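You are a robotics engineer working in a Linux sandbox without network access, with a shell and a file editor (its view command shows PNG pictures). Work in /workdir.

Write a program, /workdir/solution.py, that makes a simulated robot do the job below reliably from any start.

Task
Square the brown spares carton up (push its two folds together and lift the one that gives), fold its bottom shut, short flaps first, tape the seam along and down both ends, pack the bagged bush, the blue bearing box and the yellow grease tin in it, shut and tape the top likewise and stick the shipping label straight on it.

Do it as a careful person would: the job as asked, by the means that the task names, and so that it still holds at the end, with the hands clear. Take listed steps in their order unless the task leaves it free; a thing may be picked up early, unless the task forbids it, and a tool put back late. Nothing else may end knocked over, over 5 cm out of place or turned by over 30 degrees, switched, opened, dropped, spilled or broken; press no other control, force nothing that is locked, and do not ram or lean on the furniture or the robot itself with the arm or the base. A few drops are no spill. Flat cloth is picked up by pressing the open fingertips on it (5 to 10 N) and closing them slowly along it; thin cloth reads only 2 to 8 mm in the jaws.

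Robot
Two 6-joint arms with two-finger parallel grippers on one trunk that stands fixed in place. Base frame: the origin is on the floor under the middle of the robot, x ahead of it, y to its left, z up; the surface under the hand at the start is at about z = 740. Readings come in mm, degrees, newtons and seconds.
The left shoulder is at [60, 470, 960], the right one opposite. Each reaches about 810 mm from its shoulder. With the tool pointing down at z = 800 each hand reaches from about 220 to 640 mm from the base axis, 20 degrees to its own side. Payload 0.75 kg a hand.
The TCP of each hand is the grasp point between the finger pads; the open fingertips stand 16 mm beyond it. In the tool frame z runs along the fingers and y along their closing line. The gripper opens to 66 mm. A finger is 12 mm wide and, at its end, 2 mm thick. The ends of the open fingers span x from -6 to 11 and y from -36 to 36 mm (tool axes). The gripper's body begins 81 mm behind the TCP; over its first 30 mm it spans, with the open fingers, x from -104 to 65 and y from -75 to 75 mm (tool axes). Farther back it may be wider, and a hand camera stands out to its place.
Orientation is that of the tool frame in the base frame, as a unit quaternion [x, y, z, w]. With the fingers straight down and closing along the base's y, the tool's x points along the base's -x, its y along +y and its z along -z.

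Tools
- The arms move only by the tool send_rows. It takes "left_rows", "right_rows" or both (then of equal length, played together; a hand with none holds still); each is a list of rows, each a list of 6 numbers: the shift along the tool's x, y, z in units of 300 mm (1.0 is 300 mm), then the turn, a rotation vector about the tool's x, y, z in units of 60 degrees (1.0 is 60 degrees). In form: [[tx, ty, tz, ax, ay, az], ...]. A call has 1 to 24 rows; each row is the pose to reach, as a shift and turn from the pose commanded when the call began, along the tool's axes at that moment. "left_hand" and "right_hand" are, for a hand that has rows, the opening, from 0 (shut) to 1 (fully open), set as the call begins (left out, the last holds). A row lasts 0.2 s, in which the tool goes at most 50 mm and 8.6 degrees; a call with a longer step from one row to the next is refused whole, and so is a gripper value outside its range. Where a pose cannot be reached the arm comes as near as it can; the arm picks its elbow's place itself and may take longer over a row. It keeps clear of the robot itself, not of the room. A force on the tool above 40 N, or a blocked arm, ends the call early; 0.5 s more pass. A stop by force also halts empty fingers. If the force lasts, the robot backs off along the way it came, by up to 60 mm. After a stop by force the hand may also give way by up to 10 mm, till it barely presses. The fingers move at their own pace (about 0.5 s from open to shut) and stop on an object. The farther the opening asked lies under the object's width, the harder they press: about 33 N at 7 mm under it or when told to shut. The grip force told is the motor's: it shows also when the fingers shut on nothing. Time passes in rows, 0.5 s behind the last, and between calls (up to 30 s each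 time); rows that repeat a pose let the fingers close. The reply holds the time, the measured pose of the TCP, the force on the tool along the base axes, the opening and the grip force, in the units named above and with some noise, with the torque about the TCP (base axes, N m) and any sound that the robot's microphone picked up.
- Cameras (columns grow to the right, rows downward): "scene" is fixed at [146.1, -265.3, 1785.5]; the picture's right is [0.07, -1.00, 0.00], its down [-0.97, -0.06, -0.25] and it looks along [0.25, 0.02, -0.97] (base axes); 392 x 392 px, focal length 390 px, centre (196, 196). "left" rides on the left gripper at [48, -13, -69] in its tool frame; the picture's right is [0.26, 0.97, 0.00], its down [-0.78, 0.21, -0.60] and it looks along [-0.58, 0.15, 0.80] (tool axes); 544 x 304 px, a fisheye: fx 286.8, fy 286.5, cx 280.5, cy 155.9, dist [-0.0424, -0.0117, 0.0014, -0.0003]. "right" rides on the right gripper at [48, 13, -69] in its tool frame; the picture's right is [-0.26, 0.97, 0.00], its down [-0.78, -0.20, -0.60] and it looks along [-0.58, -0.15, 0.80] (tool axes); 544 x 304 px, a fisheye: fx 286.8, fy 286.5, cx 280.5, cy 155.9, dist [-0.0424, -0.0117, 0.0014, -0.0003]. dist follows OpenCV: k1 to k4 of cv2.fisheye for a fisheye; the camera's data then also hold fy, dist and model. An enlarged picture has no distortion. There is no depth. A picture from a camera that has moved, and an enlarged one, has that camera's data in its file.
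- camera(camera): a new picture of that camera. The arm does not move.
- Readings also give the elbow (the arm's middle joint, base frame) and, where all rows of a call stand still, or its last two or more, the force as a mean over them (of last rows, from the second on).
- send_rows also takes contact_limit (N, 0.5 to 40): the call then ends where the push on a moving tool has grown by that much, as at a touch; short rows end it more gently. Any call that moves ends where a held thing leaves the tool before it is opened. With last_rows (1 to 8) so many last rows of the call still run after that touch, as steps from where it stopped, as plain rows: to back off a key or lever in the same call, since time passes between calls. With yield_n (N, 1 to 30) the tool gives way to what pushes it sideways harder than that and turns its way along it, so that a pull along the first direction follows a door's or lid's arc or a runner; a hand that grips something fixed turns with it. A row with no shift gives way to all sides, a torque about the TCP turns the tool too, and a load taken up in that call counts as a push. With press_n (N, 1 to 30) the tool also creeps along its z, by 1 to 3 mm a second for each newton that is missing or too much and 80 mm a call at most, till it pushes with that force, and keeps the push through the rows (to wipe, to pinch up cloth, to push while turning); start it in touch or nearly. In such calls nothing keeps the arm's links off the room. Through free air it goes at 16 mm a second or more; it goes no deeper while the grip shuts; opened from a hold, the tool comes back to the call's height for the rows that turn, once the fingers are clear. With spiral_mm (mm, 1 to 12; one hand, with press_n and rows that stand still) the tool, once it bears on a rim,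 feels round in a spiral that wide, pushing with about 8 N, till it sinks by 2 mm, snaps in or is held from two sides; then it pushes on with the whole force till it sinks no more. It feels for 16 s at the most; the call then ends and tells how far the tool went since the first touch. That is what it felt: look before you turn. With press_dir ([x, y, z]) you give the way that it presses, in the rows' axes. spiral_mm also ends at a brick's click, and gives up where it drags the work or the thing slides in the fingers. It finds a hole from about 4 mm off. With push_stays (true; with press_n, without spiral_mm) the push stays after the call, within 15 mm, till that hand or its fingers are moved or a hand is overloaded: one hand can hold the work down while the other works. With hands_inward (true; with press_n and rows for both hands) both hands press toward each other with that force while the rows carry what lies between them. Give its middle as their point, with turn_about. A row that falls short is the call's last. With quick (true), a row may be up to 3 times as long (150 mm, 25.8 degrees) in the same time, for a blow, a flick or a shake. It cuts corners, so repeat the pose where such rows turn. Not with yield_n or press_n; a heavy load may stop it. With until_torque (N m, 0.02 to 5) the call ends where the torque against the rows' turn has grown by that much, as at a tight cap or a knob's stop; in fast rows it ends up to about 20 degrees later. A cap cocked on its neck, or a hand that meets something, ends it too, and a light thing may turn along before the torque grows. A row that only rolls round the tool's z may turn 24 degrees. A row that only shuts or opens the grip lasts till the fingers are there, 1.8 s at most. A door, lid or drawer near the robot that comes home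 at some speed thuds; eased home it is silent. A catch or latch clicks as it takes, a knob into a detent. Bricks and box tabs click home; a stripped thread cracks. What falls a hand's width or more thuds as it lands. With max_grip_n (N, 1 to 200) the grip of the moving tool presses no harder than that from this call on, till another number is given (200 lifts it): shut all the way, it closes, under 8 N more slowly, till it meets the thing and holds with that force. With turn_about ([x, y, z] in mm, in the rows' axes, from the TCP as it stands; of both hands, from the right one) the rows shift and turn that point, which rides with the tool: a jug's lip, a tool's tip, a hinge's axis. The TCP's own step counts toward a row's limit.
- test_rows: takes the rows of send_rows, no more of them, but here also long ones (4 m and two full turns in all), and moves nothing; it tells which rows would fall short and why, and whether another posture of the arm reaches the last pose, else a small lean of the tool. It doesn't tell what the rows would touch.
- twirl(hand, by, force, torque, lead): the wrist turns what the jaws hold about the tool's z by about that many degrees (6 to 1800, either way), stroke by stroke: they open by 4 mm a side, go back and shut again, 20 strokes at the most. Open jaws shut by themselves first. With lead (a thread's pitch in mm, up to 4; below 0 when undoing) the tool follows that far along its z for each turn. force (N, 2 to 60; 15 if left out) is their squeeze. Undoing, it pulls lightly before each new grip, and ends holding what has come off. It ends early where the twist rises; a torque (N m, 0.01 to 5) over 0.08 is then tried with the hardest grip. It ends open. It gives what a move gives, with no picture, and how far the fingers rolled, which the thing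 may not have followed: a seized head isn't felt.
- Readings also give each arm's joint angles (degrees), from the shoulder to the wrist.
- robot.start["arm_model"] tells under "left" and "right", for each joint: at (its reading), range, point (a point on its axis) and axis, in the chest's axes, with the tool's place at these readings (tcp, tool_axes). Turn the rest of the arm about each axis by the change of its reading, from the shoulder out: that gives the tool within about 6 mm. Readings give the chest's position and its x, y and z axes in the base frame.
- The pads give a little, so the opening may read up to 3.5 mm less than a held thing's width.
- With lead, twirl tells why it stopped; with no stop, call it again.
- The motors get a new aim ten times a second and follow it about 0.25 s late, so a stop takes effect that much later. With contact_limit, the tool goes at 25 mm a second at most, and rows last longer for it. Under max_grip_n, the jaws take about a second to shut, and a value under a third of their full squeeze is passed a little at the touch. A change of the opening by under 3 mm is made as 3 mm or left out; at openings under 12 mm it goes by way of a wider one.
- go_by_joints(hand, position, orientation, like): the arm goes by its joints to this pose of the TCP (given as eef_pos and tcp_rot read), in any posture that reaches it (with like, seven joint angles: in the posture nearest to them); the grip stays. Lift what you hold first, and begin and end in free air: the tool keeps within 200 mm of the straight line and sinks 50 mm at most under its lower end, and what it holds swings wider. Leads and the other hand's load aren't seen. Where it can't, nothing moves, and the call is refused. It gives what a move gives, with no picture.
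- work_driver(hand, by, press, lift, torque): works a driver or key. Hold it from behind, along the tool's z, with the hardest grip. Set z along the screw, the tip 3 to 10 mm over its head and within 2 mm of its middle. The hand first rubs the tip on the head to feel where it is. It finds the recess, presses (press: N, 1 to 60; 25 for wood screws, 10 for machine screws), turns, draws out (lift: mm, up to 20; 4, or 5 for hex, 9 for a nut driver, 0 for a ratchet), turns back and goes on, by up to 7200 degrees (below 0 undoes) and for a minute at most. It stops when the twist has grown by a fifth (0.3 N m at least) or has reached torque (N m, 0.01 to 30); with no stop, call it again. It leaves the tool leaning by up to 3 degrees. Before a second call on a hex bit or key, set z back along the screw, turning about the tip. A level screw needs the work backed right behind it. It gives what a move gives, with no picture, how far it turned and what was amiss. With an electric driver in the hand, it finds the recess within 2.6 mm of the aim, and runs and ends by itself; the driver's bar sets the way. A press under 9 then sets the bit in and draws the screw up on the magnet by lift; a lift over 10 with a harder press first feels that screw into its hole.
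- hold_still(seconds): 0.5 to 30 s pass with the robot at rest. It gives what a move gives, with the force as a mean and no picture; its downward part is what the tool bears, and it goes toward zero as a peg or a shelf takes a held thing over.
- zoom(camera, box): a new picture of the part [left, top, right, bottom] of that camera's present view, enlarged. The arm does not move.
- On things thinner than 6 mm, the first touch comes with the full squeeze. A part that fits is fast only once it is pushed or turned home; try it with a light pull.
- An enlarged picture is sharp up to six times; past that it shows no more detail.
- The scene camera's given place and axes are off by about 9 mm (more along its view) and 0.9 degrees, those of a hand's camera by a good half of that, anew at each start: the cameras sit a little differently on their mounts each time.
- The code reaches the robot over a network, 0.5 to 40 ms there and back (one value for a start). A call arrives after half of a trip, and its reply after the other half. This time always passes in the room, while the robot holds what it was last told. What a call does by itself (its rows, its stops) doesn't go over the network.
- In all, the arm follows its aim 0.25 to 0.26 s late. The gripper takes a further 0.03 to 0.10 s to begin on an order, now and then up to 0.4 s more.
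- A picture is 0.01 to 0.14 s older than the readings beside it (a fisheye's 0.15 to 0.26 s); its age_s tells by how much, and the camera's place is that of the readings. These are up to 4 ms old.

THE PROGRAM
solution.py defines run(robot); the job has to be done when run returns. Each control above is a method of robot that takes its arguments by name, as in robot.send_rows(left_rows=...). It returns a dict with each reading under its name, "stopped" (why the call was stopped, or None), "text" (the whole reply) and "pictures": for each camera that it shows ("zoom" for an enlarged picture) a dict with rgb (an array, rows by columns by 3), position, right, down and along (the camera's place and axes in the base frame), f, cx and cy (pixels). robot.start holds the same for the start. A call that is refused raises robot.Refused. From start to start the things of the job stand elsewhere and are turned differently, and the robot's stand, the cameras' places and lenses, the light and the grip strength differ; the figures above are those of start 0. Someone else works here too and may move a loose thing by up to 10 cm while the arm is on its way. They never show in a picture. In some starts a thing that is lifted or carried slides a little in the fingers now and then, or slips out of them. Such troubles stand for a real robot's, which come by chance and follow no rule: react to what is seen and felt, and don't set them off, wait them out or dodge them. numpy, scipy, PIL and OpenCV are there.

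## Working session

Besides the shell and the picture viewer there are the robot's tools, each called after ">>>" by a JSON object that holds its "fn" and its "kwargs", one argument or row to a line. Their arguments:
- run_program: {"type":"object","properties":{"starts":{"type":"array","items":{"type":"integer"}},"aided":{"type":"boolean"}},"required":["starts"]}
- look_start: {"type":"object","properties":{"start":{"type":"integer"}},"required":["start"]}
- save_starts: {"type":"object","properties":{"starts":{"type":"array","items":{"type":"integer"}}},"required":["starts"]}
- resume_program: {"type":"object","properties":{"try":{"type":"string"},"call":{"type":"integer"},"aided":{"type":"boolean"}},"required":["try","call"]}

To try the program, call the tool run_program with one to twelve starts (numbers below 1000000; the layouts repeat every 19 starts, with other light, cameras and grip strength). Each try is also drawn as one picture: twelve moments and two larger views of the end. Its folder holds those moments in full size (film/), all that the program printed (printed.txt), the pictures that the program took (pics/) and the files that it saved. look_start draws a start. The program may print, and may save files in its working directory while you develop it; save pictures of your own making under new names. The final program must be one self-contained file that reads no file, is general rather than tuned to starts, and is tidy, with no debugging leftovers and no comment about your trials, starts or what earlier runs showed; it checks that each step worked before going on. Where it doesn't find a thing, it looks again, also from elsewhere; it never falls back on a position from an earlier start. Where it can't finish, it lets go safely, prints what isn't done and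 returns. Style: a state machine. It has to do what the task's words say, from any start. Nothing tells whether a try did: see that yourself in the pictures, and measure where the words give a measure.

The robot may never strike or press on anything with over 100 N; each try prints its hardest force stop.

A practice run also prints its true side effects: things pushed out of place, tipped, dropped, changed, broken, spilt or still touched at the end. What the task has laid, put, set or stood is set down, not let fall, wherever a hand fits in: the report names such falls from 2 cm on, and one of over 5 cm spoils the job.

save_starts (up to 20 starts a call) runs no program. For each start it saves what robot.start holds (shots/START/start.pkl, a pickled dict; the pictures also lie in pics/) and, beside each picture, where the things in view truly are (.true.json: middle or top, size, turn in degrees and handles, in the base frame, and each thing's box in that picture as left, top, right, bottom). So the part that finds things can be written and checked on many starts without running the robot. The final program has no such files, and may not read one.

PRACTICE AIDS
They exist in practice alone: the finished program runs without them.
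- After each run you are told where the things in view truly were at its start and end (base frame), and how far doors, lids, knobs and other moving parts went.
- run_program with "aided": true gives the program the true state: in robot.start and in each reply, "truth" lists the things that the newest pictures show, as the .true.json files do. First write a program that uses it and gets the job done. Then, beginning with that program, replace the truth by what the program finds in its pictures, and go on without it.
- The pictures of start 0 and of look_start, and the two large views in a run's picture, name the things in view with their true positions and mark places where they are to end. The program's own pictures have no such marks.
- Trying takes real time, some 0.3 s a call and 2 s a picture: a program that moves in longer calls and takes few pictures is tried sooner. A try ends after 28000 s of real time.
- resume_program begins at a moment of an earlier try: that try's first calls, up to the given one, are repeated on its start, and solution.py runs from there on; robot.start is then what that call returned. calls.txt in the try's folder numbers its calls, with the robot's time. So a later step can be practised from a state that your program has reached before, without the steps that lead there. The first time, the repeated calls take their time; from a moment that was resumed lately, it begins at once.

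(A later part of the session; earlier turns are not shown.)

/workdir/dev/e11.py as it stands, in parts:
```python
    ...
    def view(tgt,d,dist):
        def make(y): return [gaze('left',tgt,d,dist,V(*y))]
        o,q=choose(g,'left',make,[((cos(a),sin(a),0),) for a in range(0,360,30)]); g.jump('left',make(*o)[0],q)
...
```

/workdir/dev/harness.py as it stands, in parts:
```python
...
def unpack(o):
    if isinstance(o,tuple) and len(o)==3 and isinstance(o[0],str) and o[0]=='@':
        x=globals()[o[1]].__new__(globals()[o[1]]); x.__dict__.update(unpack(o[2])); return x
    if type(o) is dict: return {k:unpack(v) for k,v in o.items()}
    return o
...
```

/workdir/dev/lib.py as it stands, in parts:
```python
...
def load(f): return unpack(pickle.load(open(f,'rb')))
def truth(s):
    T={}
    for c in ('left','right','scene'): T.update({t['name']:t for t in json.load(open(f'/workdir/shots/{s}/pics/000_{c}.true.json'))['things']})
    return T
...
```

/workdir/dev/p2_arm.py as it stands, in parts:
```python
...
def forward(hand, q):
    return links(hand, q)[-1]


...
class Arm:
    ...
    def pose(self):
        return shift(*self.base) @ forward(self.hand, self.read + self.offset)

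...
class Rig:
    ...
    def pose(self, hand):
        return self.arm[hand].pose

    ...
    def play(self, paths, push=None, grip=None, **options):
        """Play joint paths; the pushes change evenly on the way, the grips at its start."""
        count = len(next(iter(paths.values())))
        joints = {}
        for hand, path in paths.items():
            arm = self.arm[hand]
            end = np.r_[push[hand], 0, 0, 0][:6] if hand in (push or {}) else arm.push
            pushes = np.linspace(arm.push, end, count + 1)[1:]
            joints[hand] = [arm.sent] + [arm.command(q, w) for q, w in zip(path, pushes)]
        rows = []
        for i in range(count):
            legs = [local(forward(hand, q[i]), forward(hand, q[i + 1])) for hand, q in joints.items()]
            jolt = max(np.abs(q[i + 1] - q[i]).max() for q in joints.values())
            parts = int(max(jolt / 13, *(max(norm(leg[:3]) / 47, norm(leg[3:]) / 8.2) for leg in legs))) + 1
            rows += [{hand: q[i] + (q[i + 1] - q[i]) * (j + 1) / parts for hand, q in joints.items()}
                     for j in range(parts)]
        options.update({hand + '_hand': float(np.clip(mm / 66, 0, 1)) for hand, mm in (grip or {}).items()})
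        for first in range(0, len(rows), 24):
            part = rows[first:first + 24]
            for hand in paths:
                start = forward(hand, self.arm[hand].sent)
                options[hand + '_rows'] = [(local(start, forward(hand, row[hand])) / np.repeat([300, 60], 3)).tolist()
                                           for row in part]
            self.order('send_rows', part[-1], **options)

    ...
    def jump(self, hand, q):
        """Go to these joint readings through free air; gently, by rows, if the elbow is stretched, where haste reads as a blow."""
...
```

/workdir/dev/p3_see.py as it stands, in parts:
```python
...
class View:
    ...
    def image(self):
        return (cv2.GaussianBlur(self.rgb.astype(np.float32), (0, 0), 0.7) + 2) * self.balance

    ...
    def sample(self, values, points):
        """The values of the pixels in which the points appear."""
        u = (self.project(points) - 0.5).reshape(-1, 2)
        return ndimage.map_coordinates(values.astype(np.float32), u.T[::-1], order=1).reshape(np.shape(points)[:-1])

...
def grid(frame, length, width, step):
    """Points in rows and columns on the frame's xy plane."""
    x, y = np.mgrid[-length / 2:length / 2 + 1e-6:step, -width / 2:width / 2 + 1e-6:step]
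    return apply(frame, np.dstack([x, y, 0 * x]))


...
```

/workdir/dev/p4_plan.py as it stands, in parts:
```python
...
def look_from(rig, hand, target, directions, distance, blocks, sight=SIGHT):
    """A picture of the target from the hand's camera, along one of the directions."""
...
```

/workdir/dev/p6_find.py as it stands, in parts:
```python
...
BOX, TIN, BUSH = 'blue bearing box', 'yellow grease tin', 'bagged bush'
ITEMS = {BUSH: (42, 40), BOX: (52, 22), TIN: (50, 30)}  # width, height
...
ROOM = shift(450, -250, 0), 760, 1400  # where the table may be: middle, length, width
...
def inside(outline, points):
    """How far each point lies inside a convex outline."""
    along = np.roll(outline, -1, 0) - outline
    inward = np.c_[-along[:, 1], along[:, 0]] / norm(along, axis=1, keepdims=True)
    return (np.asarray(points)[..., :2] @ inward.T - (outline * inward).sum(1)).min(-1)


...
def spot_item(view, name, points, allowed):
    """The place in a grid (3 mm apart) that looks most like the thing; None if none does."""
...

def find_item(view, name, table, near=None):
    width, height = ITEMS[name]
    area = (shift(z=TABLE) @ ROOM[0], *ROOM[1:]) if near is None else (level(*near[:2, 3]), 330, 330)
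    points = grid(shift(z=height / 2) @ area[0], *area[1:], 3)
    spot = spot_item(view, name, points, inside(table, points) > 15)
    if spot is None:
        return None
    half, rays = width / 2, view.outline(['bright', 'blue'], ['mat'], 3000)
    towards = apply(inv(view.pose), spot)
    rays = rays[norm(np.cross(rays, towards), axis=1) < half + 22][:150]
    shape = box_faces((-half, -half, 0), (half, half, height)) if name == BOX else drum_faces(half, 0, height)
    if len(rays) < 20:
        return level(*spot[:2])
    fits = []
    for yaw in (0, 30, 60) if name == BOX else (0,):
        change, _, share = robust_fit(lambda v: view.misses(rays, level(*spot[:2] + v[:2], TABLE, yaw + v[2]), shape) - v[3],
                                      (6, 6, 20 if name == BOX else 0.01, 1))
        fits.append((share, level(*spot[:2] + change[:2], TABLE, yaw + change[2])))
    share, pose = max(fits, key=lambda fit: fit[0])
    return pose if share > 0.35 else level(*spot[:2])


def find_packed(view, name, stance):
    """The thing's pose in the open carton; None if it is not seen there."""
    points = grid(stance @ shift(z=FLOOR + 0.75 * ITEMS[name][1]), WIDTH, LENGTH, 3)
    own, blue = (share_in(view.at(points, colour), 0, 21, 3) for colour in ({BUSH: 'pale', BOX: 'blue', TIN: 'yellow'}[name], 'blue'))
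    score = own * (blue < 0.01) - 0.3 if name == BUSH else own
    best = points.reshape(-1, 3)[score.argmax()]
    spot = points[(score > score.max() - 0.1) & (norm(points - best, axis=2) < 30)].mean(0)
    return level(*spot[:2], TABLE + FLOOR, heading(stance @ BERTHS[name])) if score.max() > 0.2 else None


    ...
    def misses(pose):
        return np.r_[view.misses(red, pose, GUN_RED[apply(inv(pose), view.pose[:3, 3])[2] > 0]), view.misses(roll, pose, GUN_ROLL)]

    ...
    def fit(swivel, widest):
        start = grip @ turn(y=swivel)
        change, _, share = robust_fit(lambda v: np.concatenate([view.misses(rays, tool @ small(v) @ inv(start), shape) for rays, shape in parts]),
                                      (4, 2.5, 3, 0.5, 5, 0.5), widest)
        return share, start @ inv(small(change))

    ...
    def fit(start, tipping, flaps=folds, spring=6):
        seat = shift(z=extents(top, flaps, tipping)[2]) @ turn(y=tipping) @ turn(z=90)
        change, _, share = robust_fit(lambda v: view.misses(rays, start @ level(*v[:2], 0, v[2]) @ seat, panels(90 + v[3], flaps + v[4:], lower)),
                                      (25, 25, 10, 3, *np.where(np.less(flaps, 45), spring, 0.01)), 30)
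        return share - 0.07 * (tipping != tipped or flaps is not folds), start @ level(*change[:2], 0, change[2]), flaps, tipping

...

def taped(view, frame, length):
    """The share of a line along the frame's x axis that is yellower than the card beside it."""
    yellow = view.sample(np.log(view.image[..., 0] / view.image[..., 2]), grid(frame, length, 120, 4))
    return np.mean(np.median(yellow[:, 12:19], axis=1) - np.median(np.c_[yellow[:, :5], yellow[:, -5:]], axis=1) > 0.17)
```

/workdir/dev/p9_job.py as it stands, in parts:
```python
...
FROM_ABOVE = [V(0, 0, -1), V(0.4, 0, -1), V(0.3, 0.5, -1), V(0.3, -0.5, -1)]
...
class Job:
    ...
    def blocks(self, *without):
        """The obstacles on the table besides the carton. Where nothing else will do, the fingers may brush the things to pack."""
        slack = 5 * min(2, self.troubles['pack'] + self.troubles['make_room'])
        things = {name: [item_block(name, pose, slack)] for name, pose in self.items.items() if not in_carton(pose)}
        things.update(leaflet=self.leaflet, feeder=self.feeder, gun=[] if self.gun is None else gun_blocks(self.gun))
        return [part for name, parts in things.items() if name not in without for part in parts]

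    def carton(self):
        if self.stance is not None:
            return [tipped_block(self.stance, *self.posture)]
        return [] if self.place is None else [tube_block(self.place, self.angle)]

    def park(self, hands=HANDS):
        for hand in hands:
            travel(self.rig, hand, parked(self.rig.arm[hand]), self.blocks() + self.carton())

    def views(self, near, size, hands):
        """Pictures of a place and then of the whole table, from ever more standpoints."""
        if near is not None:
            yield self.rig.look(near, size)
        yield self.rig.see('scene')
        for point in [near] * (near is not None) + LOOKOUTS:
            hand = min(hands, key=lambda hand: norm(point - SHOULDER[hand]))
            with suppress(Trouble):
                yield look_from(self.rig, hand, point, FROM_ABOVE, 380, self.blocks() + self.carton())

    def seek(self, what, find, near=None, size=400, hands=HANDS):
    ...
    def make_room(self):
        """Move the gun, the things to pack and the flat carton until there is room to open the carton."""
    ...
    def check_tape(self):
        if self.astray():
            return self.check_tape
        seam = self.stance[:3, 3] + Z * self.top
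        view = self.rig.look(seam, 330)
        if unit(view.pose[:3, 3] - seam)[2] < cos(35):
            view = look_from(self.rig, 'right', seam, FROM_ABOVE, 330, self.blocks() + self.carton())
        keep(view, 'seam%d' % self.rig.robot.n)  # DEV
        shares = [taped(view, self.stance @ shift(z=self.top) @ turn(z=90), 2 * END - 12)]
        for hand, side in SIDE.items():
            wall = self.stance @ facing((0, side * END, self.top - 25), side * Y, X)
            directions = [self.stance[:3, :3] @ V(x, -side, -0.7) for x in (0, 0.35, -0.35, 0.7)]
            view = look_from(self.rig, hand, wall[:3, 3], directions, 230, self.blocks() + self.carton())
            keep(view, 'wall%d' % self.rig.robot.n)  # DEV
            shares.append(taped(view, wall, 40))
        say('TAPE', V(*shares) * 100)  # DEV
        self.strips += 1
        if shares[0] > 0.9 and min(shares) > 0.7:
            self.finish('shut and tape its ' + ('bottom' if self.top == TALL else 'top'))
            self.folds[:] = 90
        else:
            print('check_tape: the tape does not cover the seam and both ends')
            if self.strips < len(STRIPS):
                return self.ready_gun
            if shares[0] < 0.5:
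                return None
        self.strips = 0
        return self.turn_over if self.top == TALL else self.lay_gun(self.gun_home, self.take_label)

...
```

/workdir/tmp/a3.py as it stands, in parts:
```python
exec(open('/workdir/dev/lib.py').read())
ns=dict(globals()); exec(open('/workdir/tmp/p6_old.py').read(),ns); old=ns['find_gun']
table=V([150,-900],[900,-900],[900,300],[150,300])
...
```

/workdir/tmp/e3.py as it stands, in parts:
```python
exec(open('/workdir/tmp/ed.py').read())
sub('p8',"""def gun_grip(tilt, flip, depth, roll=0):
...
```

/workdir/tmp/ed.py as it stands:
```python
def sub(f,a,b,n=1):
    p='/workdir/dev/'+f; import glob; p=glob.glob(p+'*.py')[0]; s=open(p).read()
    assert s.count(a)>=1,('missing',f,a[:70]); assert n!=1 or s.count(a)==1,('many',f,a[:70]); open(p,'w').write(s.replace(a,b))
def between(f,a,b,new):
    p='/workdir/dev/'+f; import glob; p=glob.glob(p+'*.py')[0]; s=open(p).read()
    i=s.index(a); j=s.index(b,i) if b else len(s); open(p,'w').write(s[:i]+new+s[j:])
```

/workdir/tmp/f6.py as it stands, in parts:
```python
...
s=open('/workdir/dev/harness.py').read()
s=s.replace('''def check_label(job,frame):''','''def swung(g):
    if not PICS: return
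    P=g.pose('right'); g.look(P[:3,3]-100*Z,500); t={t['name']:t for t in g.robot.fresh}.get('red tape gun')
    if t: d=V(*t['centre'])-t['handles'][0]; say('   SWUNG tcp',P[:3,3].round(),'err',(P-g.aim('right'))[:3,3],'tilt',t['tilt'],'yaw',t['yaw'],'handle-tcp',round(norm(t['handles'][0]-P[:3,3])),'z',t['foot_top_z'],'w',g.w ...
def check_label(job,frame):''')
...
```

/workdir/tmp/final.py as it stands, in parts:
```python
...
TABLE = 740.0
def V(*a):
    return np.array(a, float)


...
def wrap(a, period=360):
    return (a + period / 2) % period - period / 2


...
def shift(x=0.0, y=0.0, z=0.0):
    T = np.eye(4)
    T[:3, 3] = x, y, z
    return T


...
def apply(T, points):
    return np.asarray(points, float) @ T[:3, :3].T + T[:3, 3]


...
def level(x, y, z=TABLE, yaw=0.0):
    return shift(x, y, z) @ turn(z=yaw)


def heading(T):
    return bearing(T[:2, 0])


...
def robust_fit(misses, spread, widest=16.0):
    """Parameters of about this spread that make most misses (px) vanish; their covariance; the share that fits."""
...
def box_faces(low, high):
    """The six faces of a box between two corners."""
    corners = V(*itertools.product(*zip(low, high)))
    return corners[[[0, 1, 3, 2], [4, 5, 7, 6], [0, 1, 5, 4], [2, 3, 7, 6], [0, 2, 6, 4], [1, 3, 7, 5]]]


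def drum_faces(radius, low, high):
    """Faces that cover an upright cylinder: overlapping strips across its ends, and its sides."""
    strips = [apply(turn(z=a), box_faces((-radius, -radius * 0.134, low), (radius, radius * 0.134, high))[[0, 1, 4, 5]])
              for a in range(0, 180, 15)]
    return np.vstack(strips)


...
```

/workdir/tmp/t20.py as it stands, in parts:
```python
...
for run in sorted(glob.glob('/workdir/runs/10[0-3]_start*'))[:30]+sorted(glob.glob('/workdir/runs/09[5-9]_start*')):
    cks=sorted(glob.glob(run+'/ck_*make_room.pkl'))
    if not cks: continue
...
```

View /workdir/tmp/a.png

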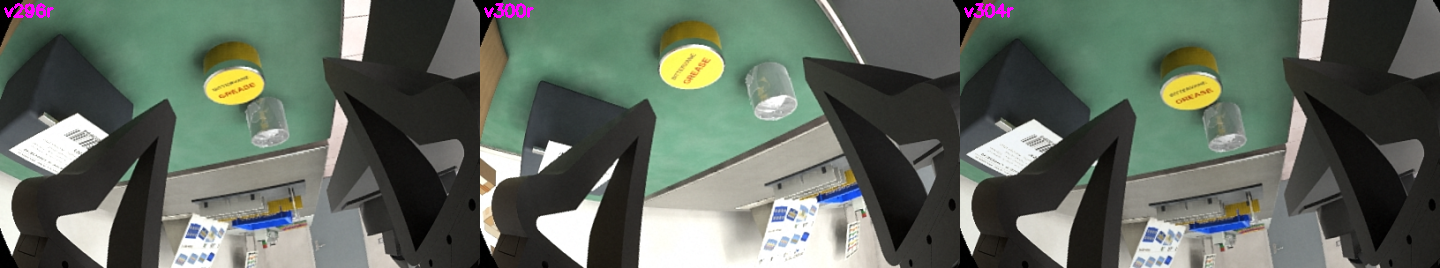

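```bash
cd /workdir; for s in 202 203 207 211 201; do echo "=== $s"; grep -v "^#\|CARRY.* 999\|rest \|STANCE\|stance err\|TRUTH" runs/105_start$s/log.txt | grep -B7 -A5 "^TROUBLE" | cut -c1-150 | grep -v "^--" | head -46; done
```

```text
=== 202
   long 84 -> 69 82 extra [6. 2.] [38.7 10.3 24.1] [-24.2  53.2  12.7]
   long 84 -> 69 82 extra [6.  2.2] [38.7 10.3 24.1] [-24.   53.4  12.9]
   long 84 -> 68 82 extra [6.  2.3] [38.7 10.1 24.4] [-24.   53.4  12.9]
   long 83 -> 68 82 extra [6.  2.5] [38.8  9.9 24.7] [-23.5  53.4  13. ]
   long 83 -> 68 82 extra [6.  2.6] [38.8  9.9 24.7] [-23.5  53.4  13. ]
   long 83 -> 68 82 extra [6.  2.7] [38.8  9.9 24.7] [-23.   53.5  13.4]
   long 83 -> 68 82 extra [6.  2.7] [38.9 10.1 24.4] [-23.   53.5  13.4]
TROUBLE fold_longs a long flap does not go down | expect:121 < fold_long_flaps:1596 < fold_longs:2447
== ready_gun #223 t 347
CHOSE right look_from.make [30.   0.3 -0.5 -1. ] 5 [-17. -18. 120.   1.  71.  38.]
   GUN [ 421. -638.] 10 err [-4.8 -1.4  0.6]
   gun 67 (360, -600, 1030, 25) 88 [-49.   2. 131.  46.  39.  84.]
== fold_longs #227 t 352
   ITEM bagged [276.  36.] err [ 0.6 -1.3] 0 z [740.0, 780.0] tilt 0
== pack #437 t 708
   ITEM bagged [260. 140.] err [ 3. -1.] 0 z [740.0, 780.0] tilt 0
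   ITEM yellow [338. 240.] err [ 6.1 15.8] 0 z [740.0, 770.0] tilt 0
CARRY right bagged bush 82 [ 65.  37.  82.  22.  42. -56.] [  33.    6.   94.   20.   91. -113.]
CARRY right bagged bush 82 [ 65.  37.  82.  22.  42. -56.] [  33.    6.   94.   20.   91. -113.]
   ITEM bagged [258. 155.] err [ 1.4 14.5] 0 z [740.0, 780.0] tilt 0
TROUBLE pack the right hand finds no way to move the bagged bush | expect:121 < close_in:2260 < carry:2274 < pack:2552
== check_packed #448 t 723
CHOSE right look_from.make [120.    0.1   0.1  -1. ] 5 [41.  1. 94.  6. 92.  9.]
   PACKED bagged bush False
== pack #451 t 727
ASTRAY [-3.8  0.1  0.   0.   0.  -2.6] 0
CHOSE turn (23, (22, -15, 270), array([ 61.,  31., 108., -50., -33., 122.])) (15, (-15.0, 30, 30, 1), array([-10.,  21., 120.,  50.,  80.,  22.]))
== pack #463 t 746
   ITEM bagged [259. 141.] err [1.6 0.3] 0 z [740.0, 780.0] tilt 0
   ITEM yellow [338. 240.] err [ 6.1 15.8] 0 z [740.0, 770.0] tilt 0
CARRY right bagged bush 116 [ 61.  43.  70.  25.  55. -72.] [  33.    8.   92.   20.   92. -114.]
CARRY right bagged bush 116 [ 61.  43.  70.  25.  55. -72.] [  33.    8.   92.   20.   92. -114.]
   ITEM bagged [254. 150.] err [-2.6  9.2] 0 z [740.0, 780.0] tilt 0
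TROUBLE pack the right hand finds no way to move the bagged bush | expect:121 < close_in:2260 < carry:2274 < pack:2552
== check_packed #476 t 765
CHOSE right look_from.make [120.    0.1   0.1  -1. ] 5 [41.  3. 92.  6. 93.  9.]
   PACKED bagged bush False
== pack #479 t 769
ASTRAY [ 3.8 -1.8  0.   0.   0.  -2. ] 0
=== 203
== pack #253 t 435
   ITEM bagged [364. 118.] err [-5.2  1.1] 0 z [740.0, 780.0] tilt 0
   ITEM blue b [279. 240.] err [-5.1  1.5] -1 z [740.0, 762.0] tilt 0
   ITEM yellow [258.  50.] err [-3.5  1.2] 0 z [740.0, 770.0] tilt 0
CARRY right bagged bush 79 [66. 36. 83. -6. 32. 10.] [  33.   17.   80.   23.   98. -122.]
CARRY right bagged bush 79 [66. 36. 83. -6. 32. 10.] [  33.   17.   80.   23.   98. -122.]
   ITEM bagged [364. 118.] err [-5.3  1.3] 0 z [740.0, 780.0] tilt 0
TROUBLE pack the fingers came down on the bagged bush | expect:121 < grasp_item:2013 < carry:2276 < pack:2552
== check_packed #272 t 464
CHOSE right look_from.make [120.    0.1   0.1  -1. ] 6 [39.  9. 84. 10. 94.  7.]
   PACKED bagged bush False
== pack #275 t 468
   ITEM bagged [364. 118.] err [-5.3  1.3] 0 z [740.0, 780.0] tilt 0
=== 207
CARRY right bagged bush 67 [ 71.  30.  95.   2.  29. -12.] [  34.   17.   79.   20.  101. -126.]
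CARRY right bagged bush 97 [ 63.  38.  79.   7.  37. -23.] [  34.   17.   79.   20.  101. -126.]
CARRY left bagged bush 26 [71. 31. 85. -8. 54. 47.] [ 60.  16. 110.  -2.  41.  19.]
CARRY right bagged bush 30 [ 65.  20. 105.  -5.  42.   1.] [ 69.  49.  53.  -1.  65. -11.]
ASIDE bagged bush left [312.7 -20.9] [280. 100.] True
CARRY left bagged bush 26 [71. 31. 85. -8. 54. 47.] [ 60.  16. 110.  -2.  41.  19.]
   ITEM bagged [313. -21.] err [6.  3.7] 0 z [740.0, 780.0] tilt 0
TROUBLE make_room the jaws missed the bagged bush | expect:121 < grasp_item:2015 < carry:2276 < set_aside:2291 < make_room:2387
== make_room #87 t 114
PLAN [ 412.1 -199.5    8.8] -> [ 350. -185.    0.] 0 room, cost (25, 162)
   gun 67 (360, -600, 960, 25) 85 [-33.   1. 133.  48.  28.  96.]
   ITEM bagged [398.   4.] err [5.9 4.5] 0 z [740.0, 780.0] tilt 0
CARRY right bagged bush 142 [ 61.  30.  94.  28.  40. -70.] [  34.   17.   79.   20.  101. -126.]
=== 211
CARRY right blue bearing box 118 [ 64.  40.  76.  25.  44. -55.] [ 61.   5.  97. -29.  74.  88.]
CARRY right blue bearing box 106 [ 58.  46.  65.  30.  65. -88.] [ 61.   5.  97. -29.  74.  88.]
CARRY left blue bearing box 45 [ 60.  23. 100.   5.  44. -19.] [  61.   27.   95.    2.   74. -163.]
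CARRY right blue bearing box 85 [ 81.  33.  91. -37.  50.  91.] [ 64.  56.  44.  29.  71. -77.]
ASIDE blue bearing box left [320.1   8.2] [240. 120.] True
CARRY left blue bearing box 45 [ 60.  23. 100.   5.  44. -19.] [  61.   27.   95.    2.   74. -163.]
   ITEM blue b [318.   9.] err [-0.1  0.8] -1 z [740.0, 762.0] tilt 0
TROUBLE make_room the jaws missed the blue bearing box | expect:121 < grasp_item:2015 < carry:2276 < set_aside:2291 < make_room:2387
== make_room #112 t 144
PLAN [ 353.4 -200.7   -9.4] -> [ 340. -235.    0.] 60 room, cost (21, 177)
   gun 63 (360, -600, 1030, 25) 89 [-48.   0. 134.  51.  37.  84.]
CARRY left bagged bush 22 [59. 24. 94. -2. 63. 31.] [55. 28. 90. -2. 63. -3.]
   ITEM blue b [238.  39.] err [ 2.  -0.5] 0 z [740.0, 762.0] tilt 0
=== 201
   ITEM bagged [400.  80.] err [-5.  2.] 0 z [740.0, 780.0] tilt 0
   ITEM blue b [299.  44.] err [-6.7  2.2] 0 z [740.0, 762.0] tilt 0
   ITEM yellow [321. 166.] err [-7.1  4.6] 0 z [740.0, 770.0] tilt 0
CARRY right bagged bush 76 [ 73.  49.  59. -30.  57.  70.] [  32.   19.   76.   21.   99. -123.]
CARRY right bagged bush 76 [ 73.  49.  59. -30.  57.  70.] [  32.   19.   76.   21.   99. -123.]
   ITEM bagged [395.  80.] err [-10.2   2.3] 0 z [740.0, 780.0] tilt 0
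  STOP #330 stopped in row 1 (right hand): the held thing left the tool; the commanded pose is now the measured one
TROUBLE pack stopped in row 1 (right hand): the held thing left the tool; the commanded pose is now the measured one | order:259 < play:313 < jump:345
== check_packed #334 t 574
CHOSE right look_from.make [120.    0.1   0.1  -1. ] 5 [38. 11. 81.  8. 94.  6.]
   PACKED bagged bush False
== pack #337 t 578
   ITEM bagged [305. 126.] err [-8.2  4.4] 0 z [733.0, 789.0] tilt 90
```

```bash
cd /workdir; cat > tmp/e4.py <<'EOF'
exec(open('/workdir/tmp/ed.py').read())
sub('p2',"""        arm = self.arm[hand]
        arm.trim = np.zeros(6)
        if min(q[2]""","""        arm = self.arm[hand]
        arc = np.array([forward(hand, p)[:3, 3] for p in np.linspace(arm.goal, q, 9)])
        if norm(arc - np.linspace(arc[0], arc[-1], 9), axis=1).max() > 160 or arc[:, 2].min() < arc[[0, -1], 2].min() - 40:
            self.jump(hand, (arm.goal + q) / 2)  # for so wide or so low a swing, the robot would pick a way of its own
            return self.jump(hand, q)
        arm.trim = np.zeros(6)
        if min(q[2]""")
sub('p9',"""                yield look_from(self.rig, hand, point, FROM_ABOVE, 380, self.blocks() + self.carton())
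""","""                view = look_from(self.rig, hand, point, FROM_ABOVE, 380, self.blocks() + self.carton())
                self.park([hand])
                yield view
""")
between('p6',"def taped",None,'''def taped(view, frame, length):
    """The share of a line along the frame's x axis that is yellower than the card beside it; a dark finger may hide a little of it."""
    points = grid(frame, length, 120, 4)
    red, yellow = view.sample(view.image[..., 0], points), view.sample(np.log(view.image[..., 0] / view.image[..., 2]), points)
    shown = np.median(red[:, 12:19], axis=1) > 0.5 * np.median(red)
    covered = np.median(yellow[:, 12:19], axis=1) - np.median(np.c_[yellow[:, :5], yellow[:, -5:]], axis=1) > 0.17
    return np.sum(covered & shown) / max(shown.sum(), 0.85 * len(shown))
''')
sub('p9',"if shares[0] > 0.9 and min(shares) > 0.7:","if shares[0] > 0.85 and min(shares) > 0.7:")
EOF
tail -5 dev/p6_find.py; python3 tmp/e4.py; sed -n '/def mask/,/def sample/p' dev/p3_see.py; cat > tmp/mkset.py <<'EOF'
exec(open('/workdir/dev/lib.py').read())
import re
S=[]
for run in sorted(glob.glob('/workdir/runs/10[0-5]_start*')+glob.glob('/workdir/runs/09[5-9]_start*')):
    L=open(run+'/log.txt').read().splitlines()
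    st=[(i,m.group(1),int(m.group(2))) for i,l in enumerate(L) for m in [re.match(r'== (\w+) #(\d+)',l)] if m]+[(len(L),'end',9999)]
    for (i,name,c),(j,_,d) in zip(st,st[1:]):
        if name not in('pack','make_room'): continue
        views=[f for f in sorted(glob.glob(run+'/v*[lr].pkl'),key=lambda f:int(os.path.basename(f)[1:-5])) if c<int(os.path.basename(f)[1:-5])<=d]
        ev=[]; last={}
        for k in range(i,j):
            m=re.match(r'   ITEM (\w+).*?\[([^\]]*)\] err \[([^\]]*)\].* tilt (\d+)',L[k])
            if m:
                est,err=(V(*map(float,m.group(g).split())) for g in(2,3)); n={'bagged':BUSH,'blue':BOX,'yellow':TIN}[m.group(1)]
                if L[k-1].startswith(('CARRY','TRAVEL','REFUSED')): ev.append((n,est-err,last.get(n),int(m.group(4))))
                last[n]=est
        ck=glob.glob(run+'/ck_%03d_%s.pkl'%(c,name))
        if not ev or not ck: continue
        job=unpack(pickle.load(open(ck[0],'rb'))[1])
        vs=[(f,load(f)) for f in views]
        for n,true,prior,tilt in ev:
            for f,v in vs:
                if 170<norm(v.pose[:3,3]-V(*true,TABLE))<290:
                    near=job.items.get(n) if prior is None else level(*prior)
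                    if near is not None: S.append((f,n,true,near,job.table,tilt))
                    vs.remove((f,v)); break
pickle.dump(S,open('/workdir/tmp/closeset.pkl','wb')); print(len(S))
EOF
python3 tmp/mkset.py
```

```text
def taped(view, frame, length):
    """The share of a line along the frame's x axis that is yellower than the card beside it."""
    yellow = view.sample(np.log(view.image[..., 0] / view.image[..., 2]), grid(frame, length, 120, 4))
    return np.mean(np.median(yellow[:, 12:19], axis=1) - np.median(np.c_[yellow[:, :5], yellow[:, -5:]], axis=1) > 0.17)
    def masks(self):
        level = self.image[..., 1]
        red, blue = np.log(self.image[..., 0] / level), np.log(self.image[..., 2] / level)
        hues = {name: (red > c[0]) & (red < c[1]) & (blue > c[2]) & (blue < c[3]) for name, c in COLOURS.items()}
        table = (hues['mat'] | hues['card']) & (level > 30)
        usual = np.median(level[table]) if table.mean() > 0.03 else 110
        masks = {name: hue & (level > COLOURS[name][4] * usual) for name, hue in hues.items()}
        return dict(masks, bright=(level > 0.6 * usual) & ~masks['mat'] & ~masks['card'])

    def mask(self, *colours):
        return np.any([self.masks[name] for name in colours], axis=0)

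    def sample(self, values, points):
183
```

```bash
cd /workdir; cat > tmp/t23.py <<'EOF'
exec(open('/workdir/dev/lib.py').read())
say=lambda *a:None
S=pickle.load(open('/workdir/tmp/closeset.pkl','rb'))
E={n:[] for n in ITEMS}; bad=[]
for f,n,true,near,table,tilt in S:
    p=find_item(load(f),n,table,near)
    e=999 if p is None else norm(p[:2,3]-true); E[n].append(e)
    if e>8: bad.append(f); print(f[14:],n,tilt,None if p is None else (p[:2,3]-true).round(),'prior',(near[:2,3]-true).round())
for n in E: print(n,len(E[n]),np.percentile(E[n],(50,80,95)).round(1))
pickle.dump(bad,open('/workdir/tmp/bad.pkl','wb'))
EOF
python3 tmp/t23.py; grep -n "^COLOURS" -A6 dev/p3_see.py
```

```text
098_start55/v295r.pkl bagged bush 0 [ 4. 11.] prior [5. 3.]
098_start55/v340r.pkl blue bearing box 0 [8. 9.] prior [5. 3.]
098_start55/v364r.pkl yellow grease tin 0 [14.  9.] prior [5. 3.]
103_start55/v347r.pkl bagged bush 0 [ 6. 11.] prior [5. 3.]
103_start55/v392r.pkl blue bearing box 0 [9. 8.] prior [10. -0.]
103_start55/v416r.pkl yellow grease tin 0 [7. 6.] prior [7. 2.]
103_start58/v318r.pkl yellow grease tin 0 [ 2. 24.] prior [-0. -1.]
103_start58/v321r.pkl yellow grease tin 0 [ 3. 18.] prior [ 3. 23.]
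103_start59/v331r.pkl bagged bush 0 [12. 12.] prior [ 3. -2.]
103_start68/v324r.pkl bagged bush 0 [-11.   1.] prior [-4.  0.]
103_start68/v349r.pkl blue bearing box 0 [-10.  -2.] prior [-7.  3.]
103_start68/v397r.pkl blue bearing box 0 [-10.  -1.] prior [-10.  -2.]
103_start68/v452r.pkl yellow grease tin 0 [-11.  -2.] prior [-4.  1.]
105_start201/v301l.pkl bagged bush 0 [-8.  3.] prior [-7.  2.]
105_start201/v323r.pkl bagged bush 0 [-10.   3.] prior [-5.  2.]
105_start201/v346r.pkl bagged bush 90 [-8. -3.] prior [-8.  4.]
105_start201/v370r.pkl blue bearing box 0 [-10.   0.] prior [-7.  3.]
105_start201/v393l.pkl yellow grease tin 0 [-8.  2.] prior [-8. -0.]
105_start202/v445r.pkl bagged bush 0 [ 2. 15.] prior [ 3. -0.]
105_start202/v472r.pkl bagged bush 0 [-2.  9.] prior [2. 0.]
105_start202/v519r.pkl bagged bush 0 [ 2. 20.] prior [-0.  6.]
105_start202/v522r.pkl bagged bush 0 [-1. 12.] prior [ 2. 20.]
105_start207/v318r.pkl bagged bush 0 [ 7. 10.] prior [7. 1.]
105_start207/v362r.pkl blue bearing box 0 [8. 9.] prior [4. 3.]
105_start207/v386r.pkl yellow grease tin 0 [7. 8.] prior [7. 5.]
105_start210/v296r.pkl yellow grease tin 0 [ 4. 21.] prior [ 0. -1.]
105_start210/v304r.pkl yellow grease tin 0 [ 3. 18.] prior [0. 1.]
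bagged bush 62 [ 4.5  7.9 12.5]
blue bearing box 62 [ 3.6  6.  10.5]
yellow grease tin 59 [ 4.5  6.7 18.3]
44:COLOURS = {'mat': (-0.16, 0.13, -0.2, 0.16, 0.25), 'card': (0.4, 0.78, -0.4, 0.0, 0.3), 'tape': (0.56, 0.98, -1.9, -0.4, 0.25),
45-           'red': (1.0, 3, -0.4, 0.5, 0.1), 'yellow': (0.2, 0.56, -4, -0.35, 1.0), 'blue': (-1.5, 0.2, 0.42, 2, 0.2),
46-           'pale': (0.16, 0.45, 0.04, 0.33, 0.8), 'white': (0.16, 0.45, 0.0, 0.33, 1.2)}
47-
48-
49-class View:
50-    """A picture with its camera."""
```

```bash
cd /workdir; cat > tmp/t24.py <<'EOF'
exec(open('/workdir/dev/lib.py').read())
say=lambda *a:None
S=pickle.load(open('/workdir/tmp/closeset.pkl','rb'))
def new_item(view, name, table, near=None, dbg=False):
    width, height = ITEMS[name]
    area = (shift(z=TABLE) @ ROOM[0], *ROOM[1:]) if near is None else (level(*near[:2, 3]), 330, 330)
    points = grid(shift(z=height / 2) @ area[0], *area[1:], 3)
    spot = spot_item(view, name, points, inside(table, points) > 15)
    if spot is None:
        return None
    half, outline = width / 2, view.outline(['bright', 'blue'], ['mat'], 3000)
    shape = box_faces((-half, -half, 0), (half, half, height)) if name == BOX else drum_faces(half, 0, height)
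    starts = [spot] + ([near[:3, 3] + Z * height / 2] if near is not None and 5 < norm(near[:2, 3] - spot[:2]) < 35 else [])
    rays = outline[np.min([norm(np.cross(outline, apply(inv(view.pose), start)), axis=1) for start in starts], axis=0) < half + 22]
    rays = rays[::len(rays) // 150 + 1]
    if len(rays) < 20:
        return level(*spot[:2])
    fits = []
    for start, yaw in itertools.product(starts, (0, 30, 60) if name == BOX else (0,)):
        change, _, share = robust_fit(lambda v: view.misses(rays, level(*start[:2] + v[:2], TABLE, yaw + v[2]), shape) - v[3],
                                      (6, 6, 20 if name == BOX else 0.01, 1), W)
        fits.append((share, level(*start[:2] + change[:2], TABLE, yaw + change[2])))
    share, pose = max(fits, key=lambda fit: fit[0])
    if dbg is not False: print('    spot',(spot[:2]-dbg).round(),len(rays),[(round(s,2),(p[:2,3]-dbg).round().tolist()) for s,p in fits])
    return pose if share > 0.35 else level(*spot[:2])
for W in (16,6):
  E={n:[] for n in ITEMS}; print('W',W)
  for f,n,true,near,table,tilt in S:
    v=load(f); p=new_item(v,n,table,near)
    e=999 if p is None else norm(p[:2,3]-true); E[n].append(e)
    if any(k in f for k in ('start58/v318','start58/v321','start59/v331','202/v445','202/v472','202/v519','202/v522','210/v296','210/v304')): print(f[14:],n,(p[:2,3]-true).round()); new_item(v,n,table,near,true)
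  for n in E: print(n,len(E[n]),np.percentile(E[n],(50,80,95)).round(1))
EOF
python3 tmp/t24.py; python3 - <<'EOF'
import cv2,numpy as np
ims=[cv2.imread('/workdir/runs/'+f+'.png')[:200,130:460] for f in ('103_start58/v318r','103_start59/v331r','105_start202/v445r','105_start202/v519r')]
cv2.imwrite('/workdir/tmp/a.png',np.hstack(ims))
EOF
```

```text
W 16
103_start58/v318r.pkl yellow grease tin [-1.  1.]
    spot [ 2. 24.] 114 [(np.float64(0.37), [2.0, 14.0]), (np.float64(0.43), [-1.0, 1.0])]
103_start58/v321r.pkl yellow grease tin [ 3. 19.]
    spot [ 3. 18.] 136 [(np.float64(0.36), [3.0, 19.0])]
103_start59/v331r.pkl bagged bush [-2. -4.]
    spot [12. 12.] 122 [(np.float64(0.43), [-0.0, -1.0]), (np.float64(0.54), [-2.0, -4.0])]
105_start202/v445r.pkl bagged bush [1. 6.]
    spot [-0. 33.] 113 [(np.float64(0.56), [1.0, 6.0]), (np.float64(0.54), [2.0, 6.0])]
105_start202/v472r.pkl bagged bush [1. 6.]
    spot [-7. 31.] 144 [(np.float64(0.65), [1.0, 6.0]), (np.float64(0.65), [1.0, 6.0])]
105_start202/v519r.pkl bagged bush [1. 6.]
    spot [-1. 29.] 135 [(np.float64(0.62), [1.0, 6.0]), (np.float64(0.62), [1.0, 6.0])]
105_start202/v522r.pkl bagged bush [1. 5.]
    spot [-9. 27.] 122 [(np.float64(0.59), [1.0, 5.0]), (np.float64(0.59), [1.0, 5.0])]
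105_start210/v296r.pkl yellow grease tin [0. 3.]
    spot [ 4. 21.] 118 [(np.float64(0.39), [3.0, 18.0]), (np.float64(0.53), [0.0, 3.0])]
105_start210/v304r.pkl yellow grease tin [ 4. 21.]
    spot [ 4. 21.] 115 [(np.float64(0.35), [3.0, 21.0]), (np.float64(0.35), [0.0, 3.0])]
bagged bush 62 [ 4.3  6.3 11.3]
blue bearing box 62 [ 3.6  6.  10.4]
yellow grease tin 59 [ 3.8  6.1 10.4]
W 6
103_start58/v318r.pkl yellow grease tin [-1.  1.]
    spot [ 2. 24.] 114 [(np.float64(0.38), [1.0, 16.0]), (np.float64(0.44), [-1.0, 1.0])]
103_start58/v321r.pkl yellow grease tin [ 3. 19.]
    spot [ 3. 18.] 136 [(np.float64(0.37), [3.0, 19.0])]
103_start59/v331r.pkl bagged bush [-2. -4.]
    spot [12. 12.] 122 [(np.float64(0.44), [-1.0, -2.0]), (np.float64(0.55), [-2.0, -4.0])]
105_start202/v445r.pkl bagged bush [1. 6.]
    spot [-0. 33.] 113 [(np.float64(0.57), [1.0, 6.0]), (np.float64(0.54), [2.0, 6.0])]
105_start202/v472r.pkl bagged bush [1. 6.]
    spot [-7. 31.] 144 [(np.float64(0.65), [1.0, 6.0]), (np.float64(0.65), [1.0, 6.0])]
105_start202/v519r.pkl bagged bush [1. 6.]
    spot [-1. 29.] 135 [(np.float64(0.64), [1.0, 6.0]), (np.float64(0.62), [1.0, 6.0])]
105_start202/v522r.pkl bagged bush [1. 5.]
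    spot [-9. 27.] 122 [(np.float64(0.59), [1.0, 5.0]), (np.float64(0.59), [1.0, 5.0])]
105_start210/v296r.pkl yellow grease tin [0. 3.]
    spot [ 4. 21.] 118 [(np.float64(0.38), [5.0, 20.0]), (np.float64(0.53), [0.0, 3.0])]
105_start210/v304r.pkl yellow grease tin [0. 3.]
    spot [ 4. 21.] 115 [(np.float64(0.32), [3.0, 21.0]), (np.float64(0.37), [0.0, 3.0])]
bagged bush 62 [ 4.3  6.3 11.3]
blue bearing box 62 [ 3.6  6.  10.4]
yellow grease tin 59 [ 3.6  5.8 10. ]
```

View /workdir/tmp/a.png

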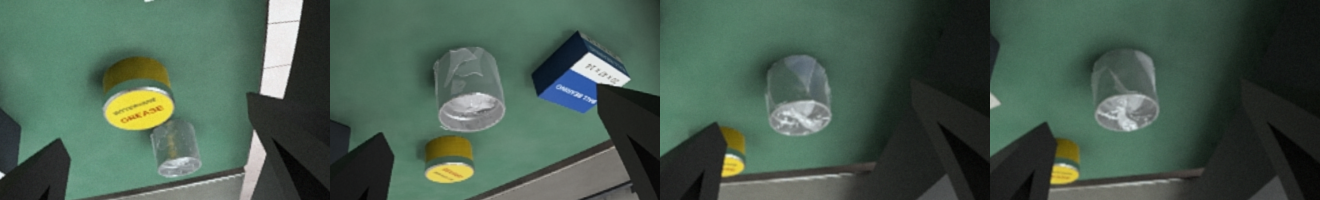

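```bash
cd /workdir; cat > tmp/e5.py <<'EOF'
exec(open('/workdir/tmp/ed.py').read())
between('p6',"    half, rays = width / 2, view.outline(['bright', 'blue'], ['mat'], 3000)","def find_packed",'''    half, rays = width / 2, view.outline(['bright', 'blue'], ['mat'], 3000)
    shape = box_faces((-half, -half, 0), (half, half, height)) if name == BOX else drum_faces(half, 0, height)
    sight = spot - view.pose[:3, 3]
    starts = V(spot, spot + sight * (1, 1, 0) * height / 2 / sight[2])  # where its sides are dark, only its top has been spotted
    rays = rays[np.min([norm(np.cross(rays, towards), axis=1) for towards in apply(inv(view.pose), starts)], axis=0) < half + 22]
    rays = rays[::len(rays) // 150 + 1]
    if len(rays) < 20:
        return level(*spot[:2])
    fits = []
    for start, yaw in itertools.product(starts[:, :2], (0, 30, 60) if name == BOX else (0,)):
        change, _, share = robust_fit(lambda v: view.misses(rays, level(*start + v[:2], TABLE, yaw + v[2]), shape) - v[3],
                                      (6, 6, 20 if name == BOX else 0.01, 1), 8)
        fits.append((share, level(*start + change[:2], TABLE, yaw + change[2])))
    share, pose = max(fits, key=lambda fit: fit[0])
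    return pose if share > 0.3 else level(*starts.mean(0)[:2])


''')
EOF
cp dev/p6_find.py tmp/p6_old.py; python3 tmp/e5.py; python3 tmp/t23.py; cat > tmp/t25.py <<'EOF'
exec(open('/workdir/dev/lib.py').read())
say=lambda *a:None
src=open('/workdir/tmp/p6_old.py').read(); exec(src[src.index('def find_item'):src.index('def find_packed')].replace('def find_item','def old_item'))
D=[];t0=[0,0]
for run in sorted(glob.glob('/workdir/runs/10[35]_start*')):
    ck=sorted(glob.glob(run+'/ck_*make_room.pkl'))[0]; c=int(os.path.basename(ck)[3:6])
    job=unpack(pickle.load(open(ck,'rb'))[1]); T=truth(int(run.split('start')[1])%19) if os.path.exists('/workdir/shots/%d'%(int(run.split('start')[1])%19)) else None
    fs=[f for f in sorted(glob.glob(run+'/v0*s.pkl')) if int(os.path.basename(f)[1:4])<=c][-1:]
    for f in fs:
        v=load(f)
        for n in ITEMS:
            if not T or n not in T: continue
            e=[]
            for k,fn in enumerate((old_item,find_item)):
                t=time.time(); p=fn(v,n,job.table); t0[k]+=time.time()-t
                e+=[99,99] if p is None else [norm(p[:2,3]-T[n]['centre'][:2]), abs(wrap(heading(p)-T[n]['yaw'],45))*(n==BOX)]
            D.append(e)
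            if abs(e[0]-e[2])>2 or abs(e[1]-e[3])>3: print(f[14:],n,V(*e))
D=np.array(D); print(len(D),np.percentile(D,(50,90),axis=0),t0)
EOF
python3 tmp/t25.py
```

```text
098_start55/v295r.pkl bagged bush 0 [ 3. 11.] prior [5. 3.]
098_start55/v340r.pkl blue bearing box 0 [8. 9.] prior [5. 3.]
098_start55/v364r.pkl yellow grease tin 0 [7. 7.] prior [5. 3.]
103_start55/v347r.pkl bagged bush 0 [ 6. 11.] prior [5. 3.]
103_start55/v392r.pkl blue bearing box 0 [9. 8.] prior [10. -0.]
103_start55/v416r.pkl yellow grease tin 0 [7. 6.] prior [7. 2.]
103_start68/v324r.pkl bagged bush 0 [-12.   1.] prior [-4.  0.]
103_start68/v349r.pkl blue bearing box 0 [-10.  -2.] prior [-7.  3.]
103_start68/v397r.pkl blue bearing box 0 [-10.  -1.] prior [-10.  -2.]
103_start68/v452r.pkl yellow grease tin 0 [-11.  -2.] prior [-4.  1.]
105_start201/v301l.pkl bagged bush 0 [-8.  3.] prior [-7.  2.]
105_start201/v323r.pkl bagged bush 0 [-11.   2.] prior [-5.  2.]
105_start201/v346r.pkl bagged bush 90 [-11.  -6.] prior [-8.  4.]
105_start201/v370r.pkl blue bearing box 0 [-10.   0.] prior [-7.  3.]
105_start201/v393l.pkl yellow grease tin 0 [-8.  2.] prior [-8. -0.]
105_start201/v412r.pkl yellow grease tin 0 [-9. -0.] prior [-10.   8.]
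105_start207/v318r.pkl bagged bush 0 [ 7. 10.] prior [7. 1.]
105_start207/v362r.pkl blue bearing box 0 [8. 9.] prior [4. 3.]
105_start207/v386r.pkl yellow grease tin 0 [7. 8.] prior [7. 5.]
bagged bush 62 [ 4.3  6.3 11.7]
blue bearing box 62 [ 3.6  6.  10.4]
yellow grease tin 59 [3.2 5.7 9.6]
105_start202/v071s.pkl blue bearing box [0.9 0.5 2.3 8.8]
63 [[5.1 0.  5.  0. ]
 [7.1 1.3 7.1 1.5]] [11.157110929489136, 12.904879808425903]
```

```bash
cd /workdir; ls; ls dev old; wc -l dev/p*.py; cat dev/mk.sh; cat dev/final.py
```

```text
__pycache__
dev
old
pics
runs
shots
solution.py
start0
tmp
dev:
base.py
cache.py
dry.py
drypatch.py
e1.py
e10.py
e11.py
e12.py
e13.py
e14.py
e15.py
e16.py
e17.py
e18.py
e19.py
e2.py
e20.py
e21.py
e22.py
e23.py
e24.py
e25.py
e26.py
e3.py
e4.py
e5.py
e6.py
e7.py
e8.py
e9.py
final.py
first.py
harness.py
lay.py
layouts.pkl
layouts.py
lg.sh
lib.py
mk.sh
mont.py
old
p1_geo.py
p2_arm.py
p3_see.py
p4_plan.py
p5_cal.py
p6_find.py
p7_act.py
p8_tool.py
p9_job.py
rep.sh
stscan.py
t1.py
t10.py
t11.py
t2.py
t3.py
t4.py
t5.py
t6.py
t7.py
t8.py
t9.py
vis.py

old:
dev_1
dev_10
dev_11
dev_12
dev_2
dev_3
dev_4
dev_5
dev_6
dev_7
dev_8
dev_9
    94 dev/p1_geo.py
   279 dev/p2_arm.py
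   222 dev/p3_see.py
   178 dev/p4_plan.py
   127 dev/p5_cal.py
   242 dev/p6_find.py
   473 dev/p7_act.py
   491 dev/p8_tool.py
   620 dev/p9_job.py
  2726 total
#!/bin/bash
# mk.sh ['python lines'] [checkpoint.pkl ...]
cd /workdir; cat dev/p[0-9]_*.py dev/harness.py > solution.py
X="$1"; shift
echo "CK=[" >> solution.py; for f in "$@"; do echo "'$(base64 -w0 $f)'," >> solution.py; done; echo "]" >> solution.py
python3 dev/cache.py >> solution.py; if [ -f "$X" ]; then cat "$X"; else echo "$X"; fi >> solution.py; python3 -m py_compile solution.py
# builds the final solution.py from dev/p*.py without the DEV parts
import glob,re,ast,sys
out=[]
for f in sorted(glob.glob('/workdir/dev/p[0-9]_*.py')):
    for l in open(f):
        if '# DEV' in l: continue
        out.append(l)
src=''.join(out)
tree=ast.parse(src)
dest=sys.argv[1] if len(sys.argv)>1 else '/workdir/solution.py'
open(dest,'w').write(src)
names=[n.id for n in ast.walk(tree) if isinstance(n,ast.Name) and isinstance(n.ctx,ast.Load)]+[n.attr for n in ast.walk(tree) if isinstance(n,ast.Attribute) and isinstance(n.ctx,ast.Load)]
for n in ast.walk(tree):
    if isinstance(n,(ast.FunctionDef,ast.ClassDef)) and n.name not in names and not n.name.startswith('__') and n.name!='run': print('unused def',n.name)
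    if isinstance(n,ast.FunctionDef):
        loads={m.id for m in ast.walk(n) if isinstance(m,ast.Name) and isinstance(m.ctx,ast.Load)}
        for m in ast.walk(n):
            if isinstance(m,ast.Name) and isinstance(m.ctx,ast.Store) and m.id not in loads and m.id!='_': print('unused local',n.name,m.id)
            if isinstance(m,ast.arg) and m.arg not in loads and m.arg not in('self','_') : print('unused arg',n.name,m.arg)
for n in tree.body:
    if isinstance(n,ast.Assign):
        for m in ast.walk(n.targets[0]):
            if isinstance(m,ast.Name) and m.id not in names: print('unused const',m.id)
    if isinstance(n,(ast.Import,ast.ImportFrom)):
        for a in n.names:
            if (a.asname or a.name) not in names: print('unused import',a.name)
import builtins
stored={n.id for n in ast.walk(tree) if isinstance(n,ast.Name) and isinstance(n.ctx,ast.Store)}|{n.name for n in ast.walk(tree) if isinstance(n,(ast.FunctionDef,ast.ClassDef,ast.ExceptHandler))}|{n.arg for n in ast.walk(tree) if isinstance(n,ast.arg)}|{(a.asname or a.name) for n in ast.walk(tree) if isinstance(n,(ast.Import,ast.ImportFrom)) for a in n.names}
for n in ast.walk(tree):
    if isinstance(n,ast.Name) and n.id not in stored and not hasattr(builtins,n.id): print('UNDEFINED',n.id,n.lineno)
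for i,l in enumerate(src.split('\n')):
    if len(l)>145: print('long',i+1,len(l))
print(len(out),'lines')
```

```bash
cd /workdir; dev/mk.sh 'CACHE=False'; timeout 500 python3 dev/dry.py 12,10,0,3 | grep "END\|TROUBLE\|Error\|File"
```

```text
END t 939 calls 601 [] {}
END t 908 calls 552 [] {}
END t 842 calls 511 [] {}
END t 921 calls 581 [] {}
```

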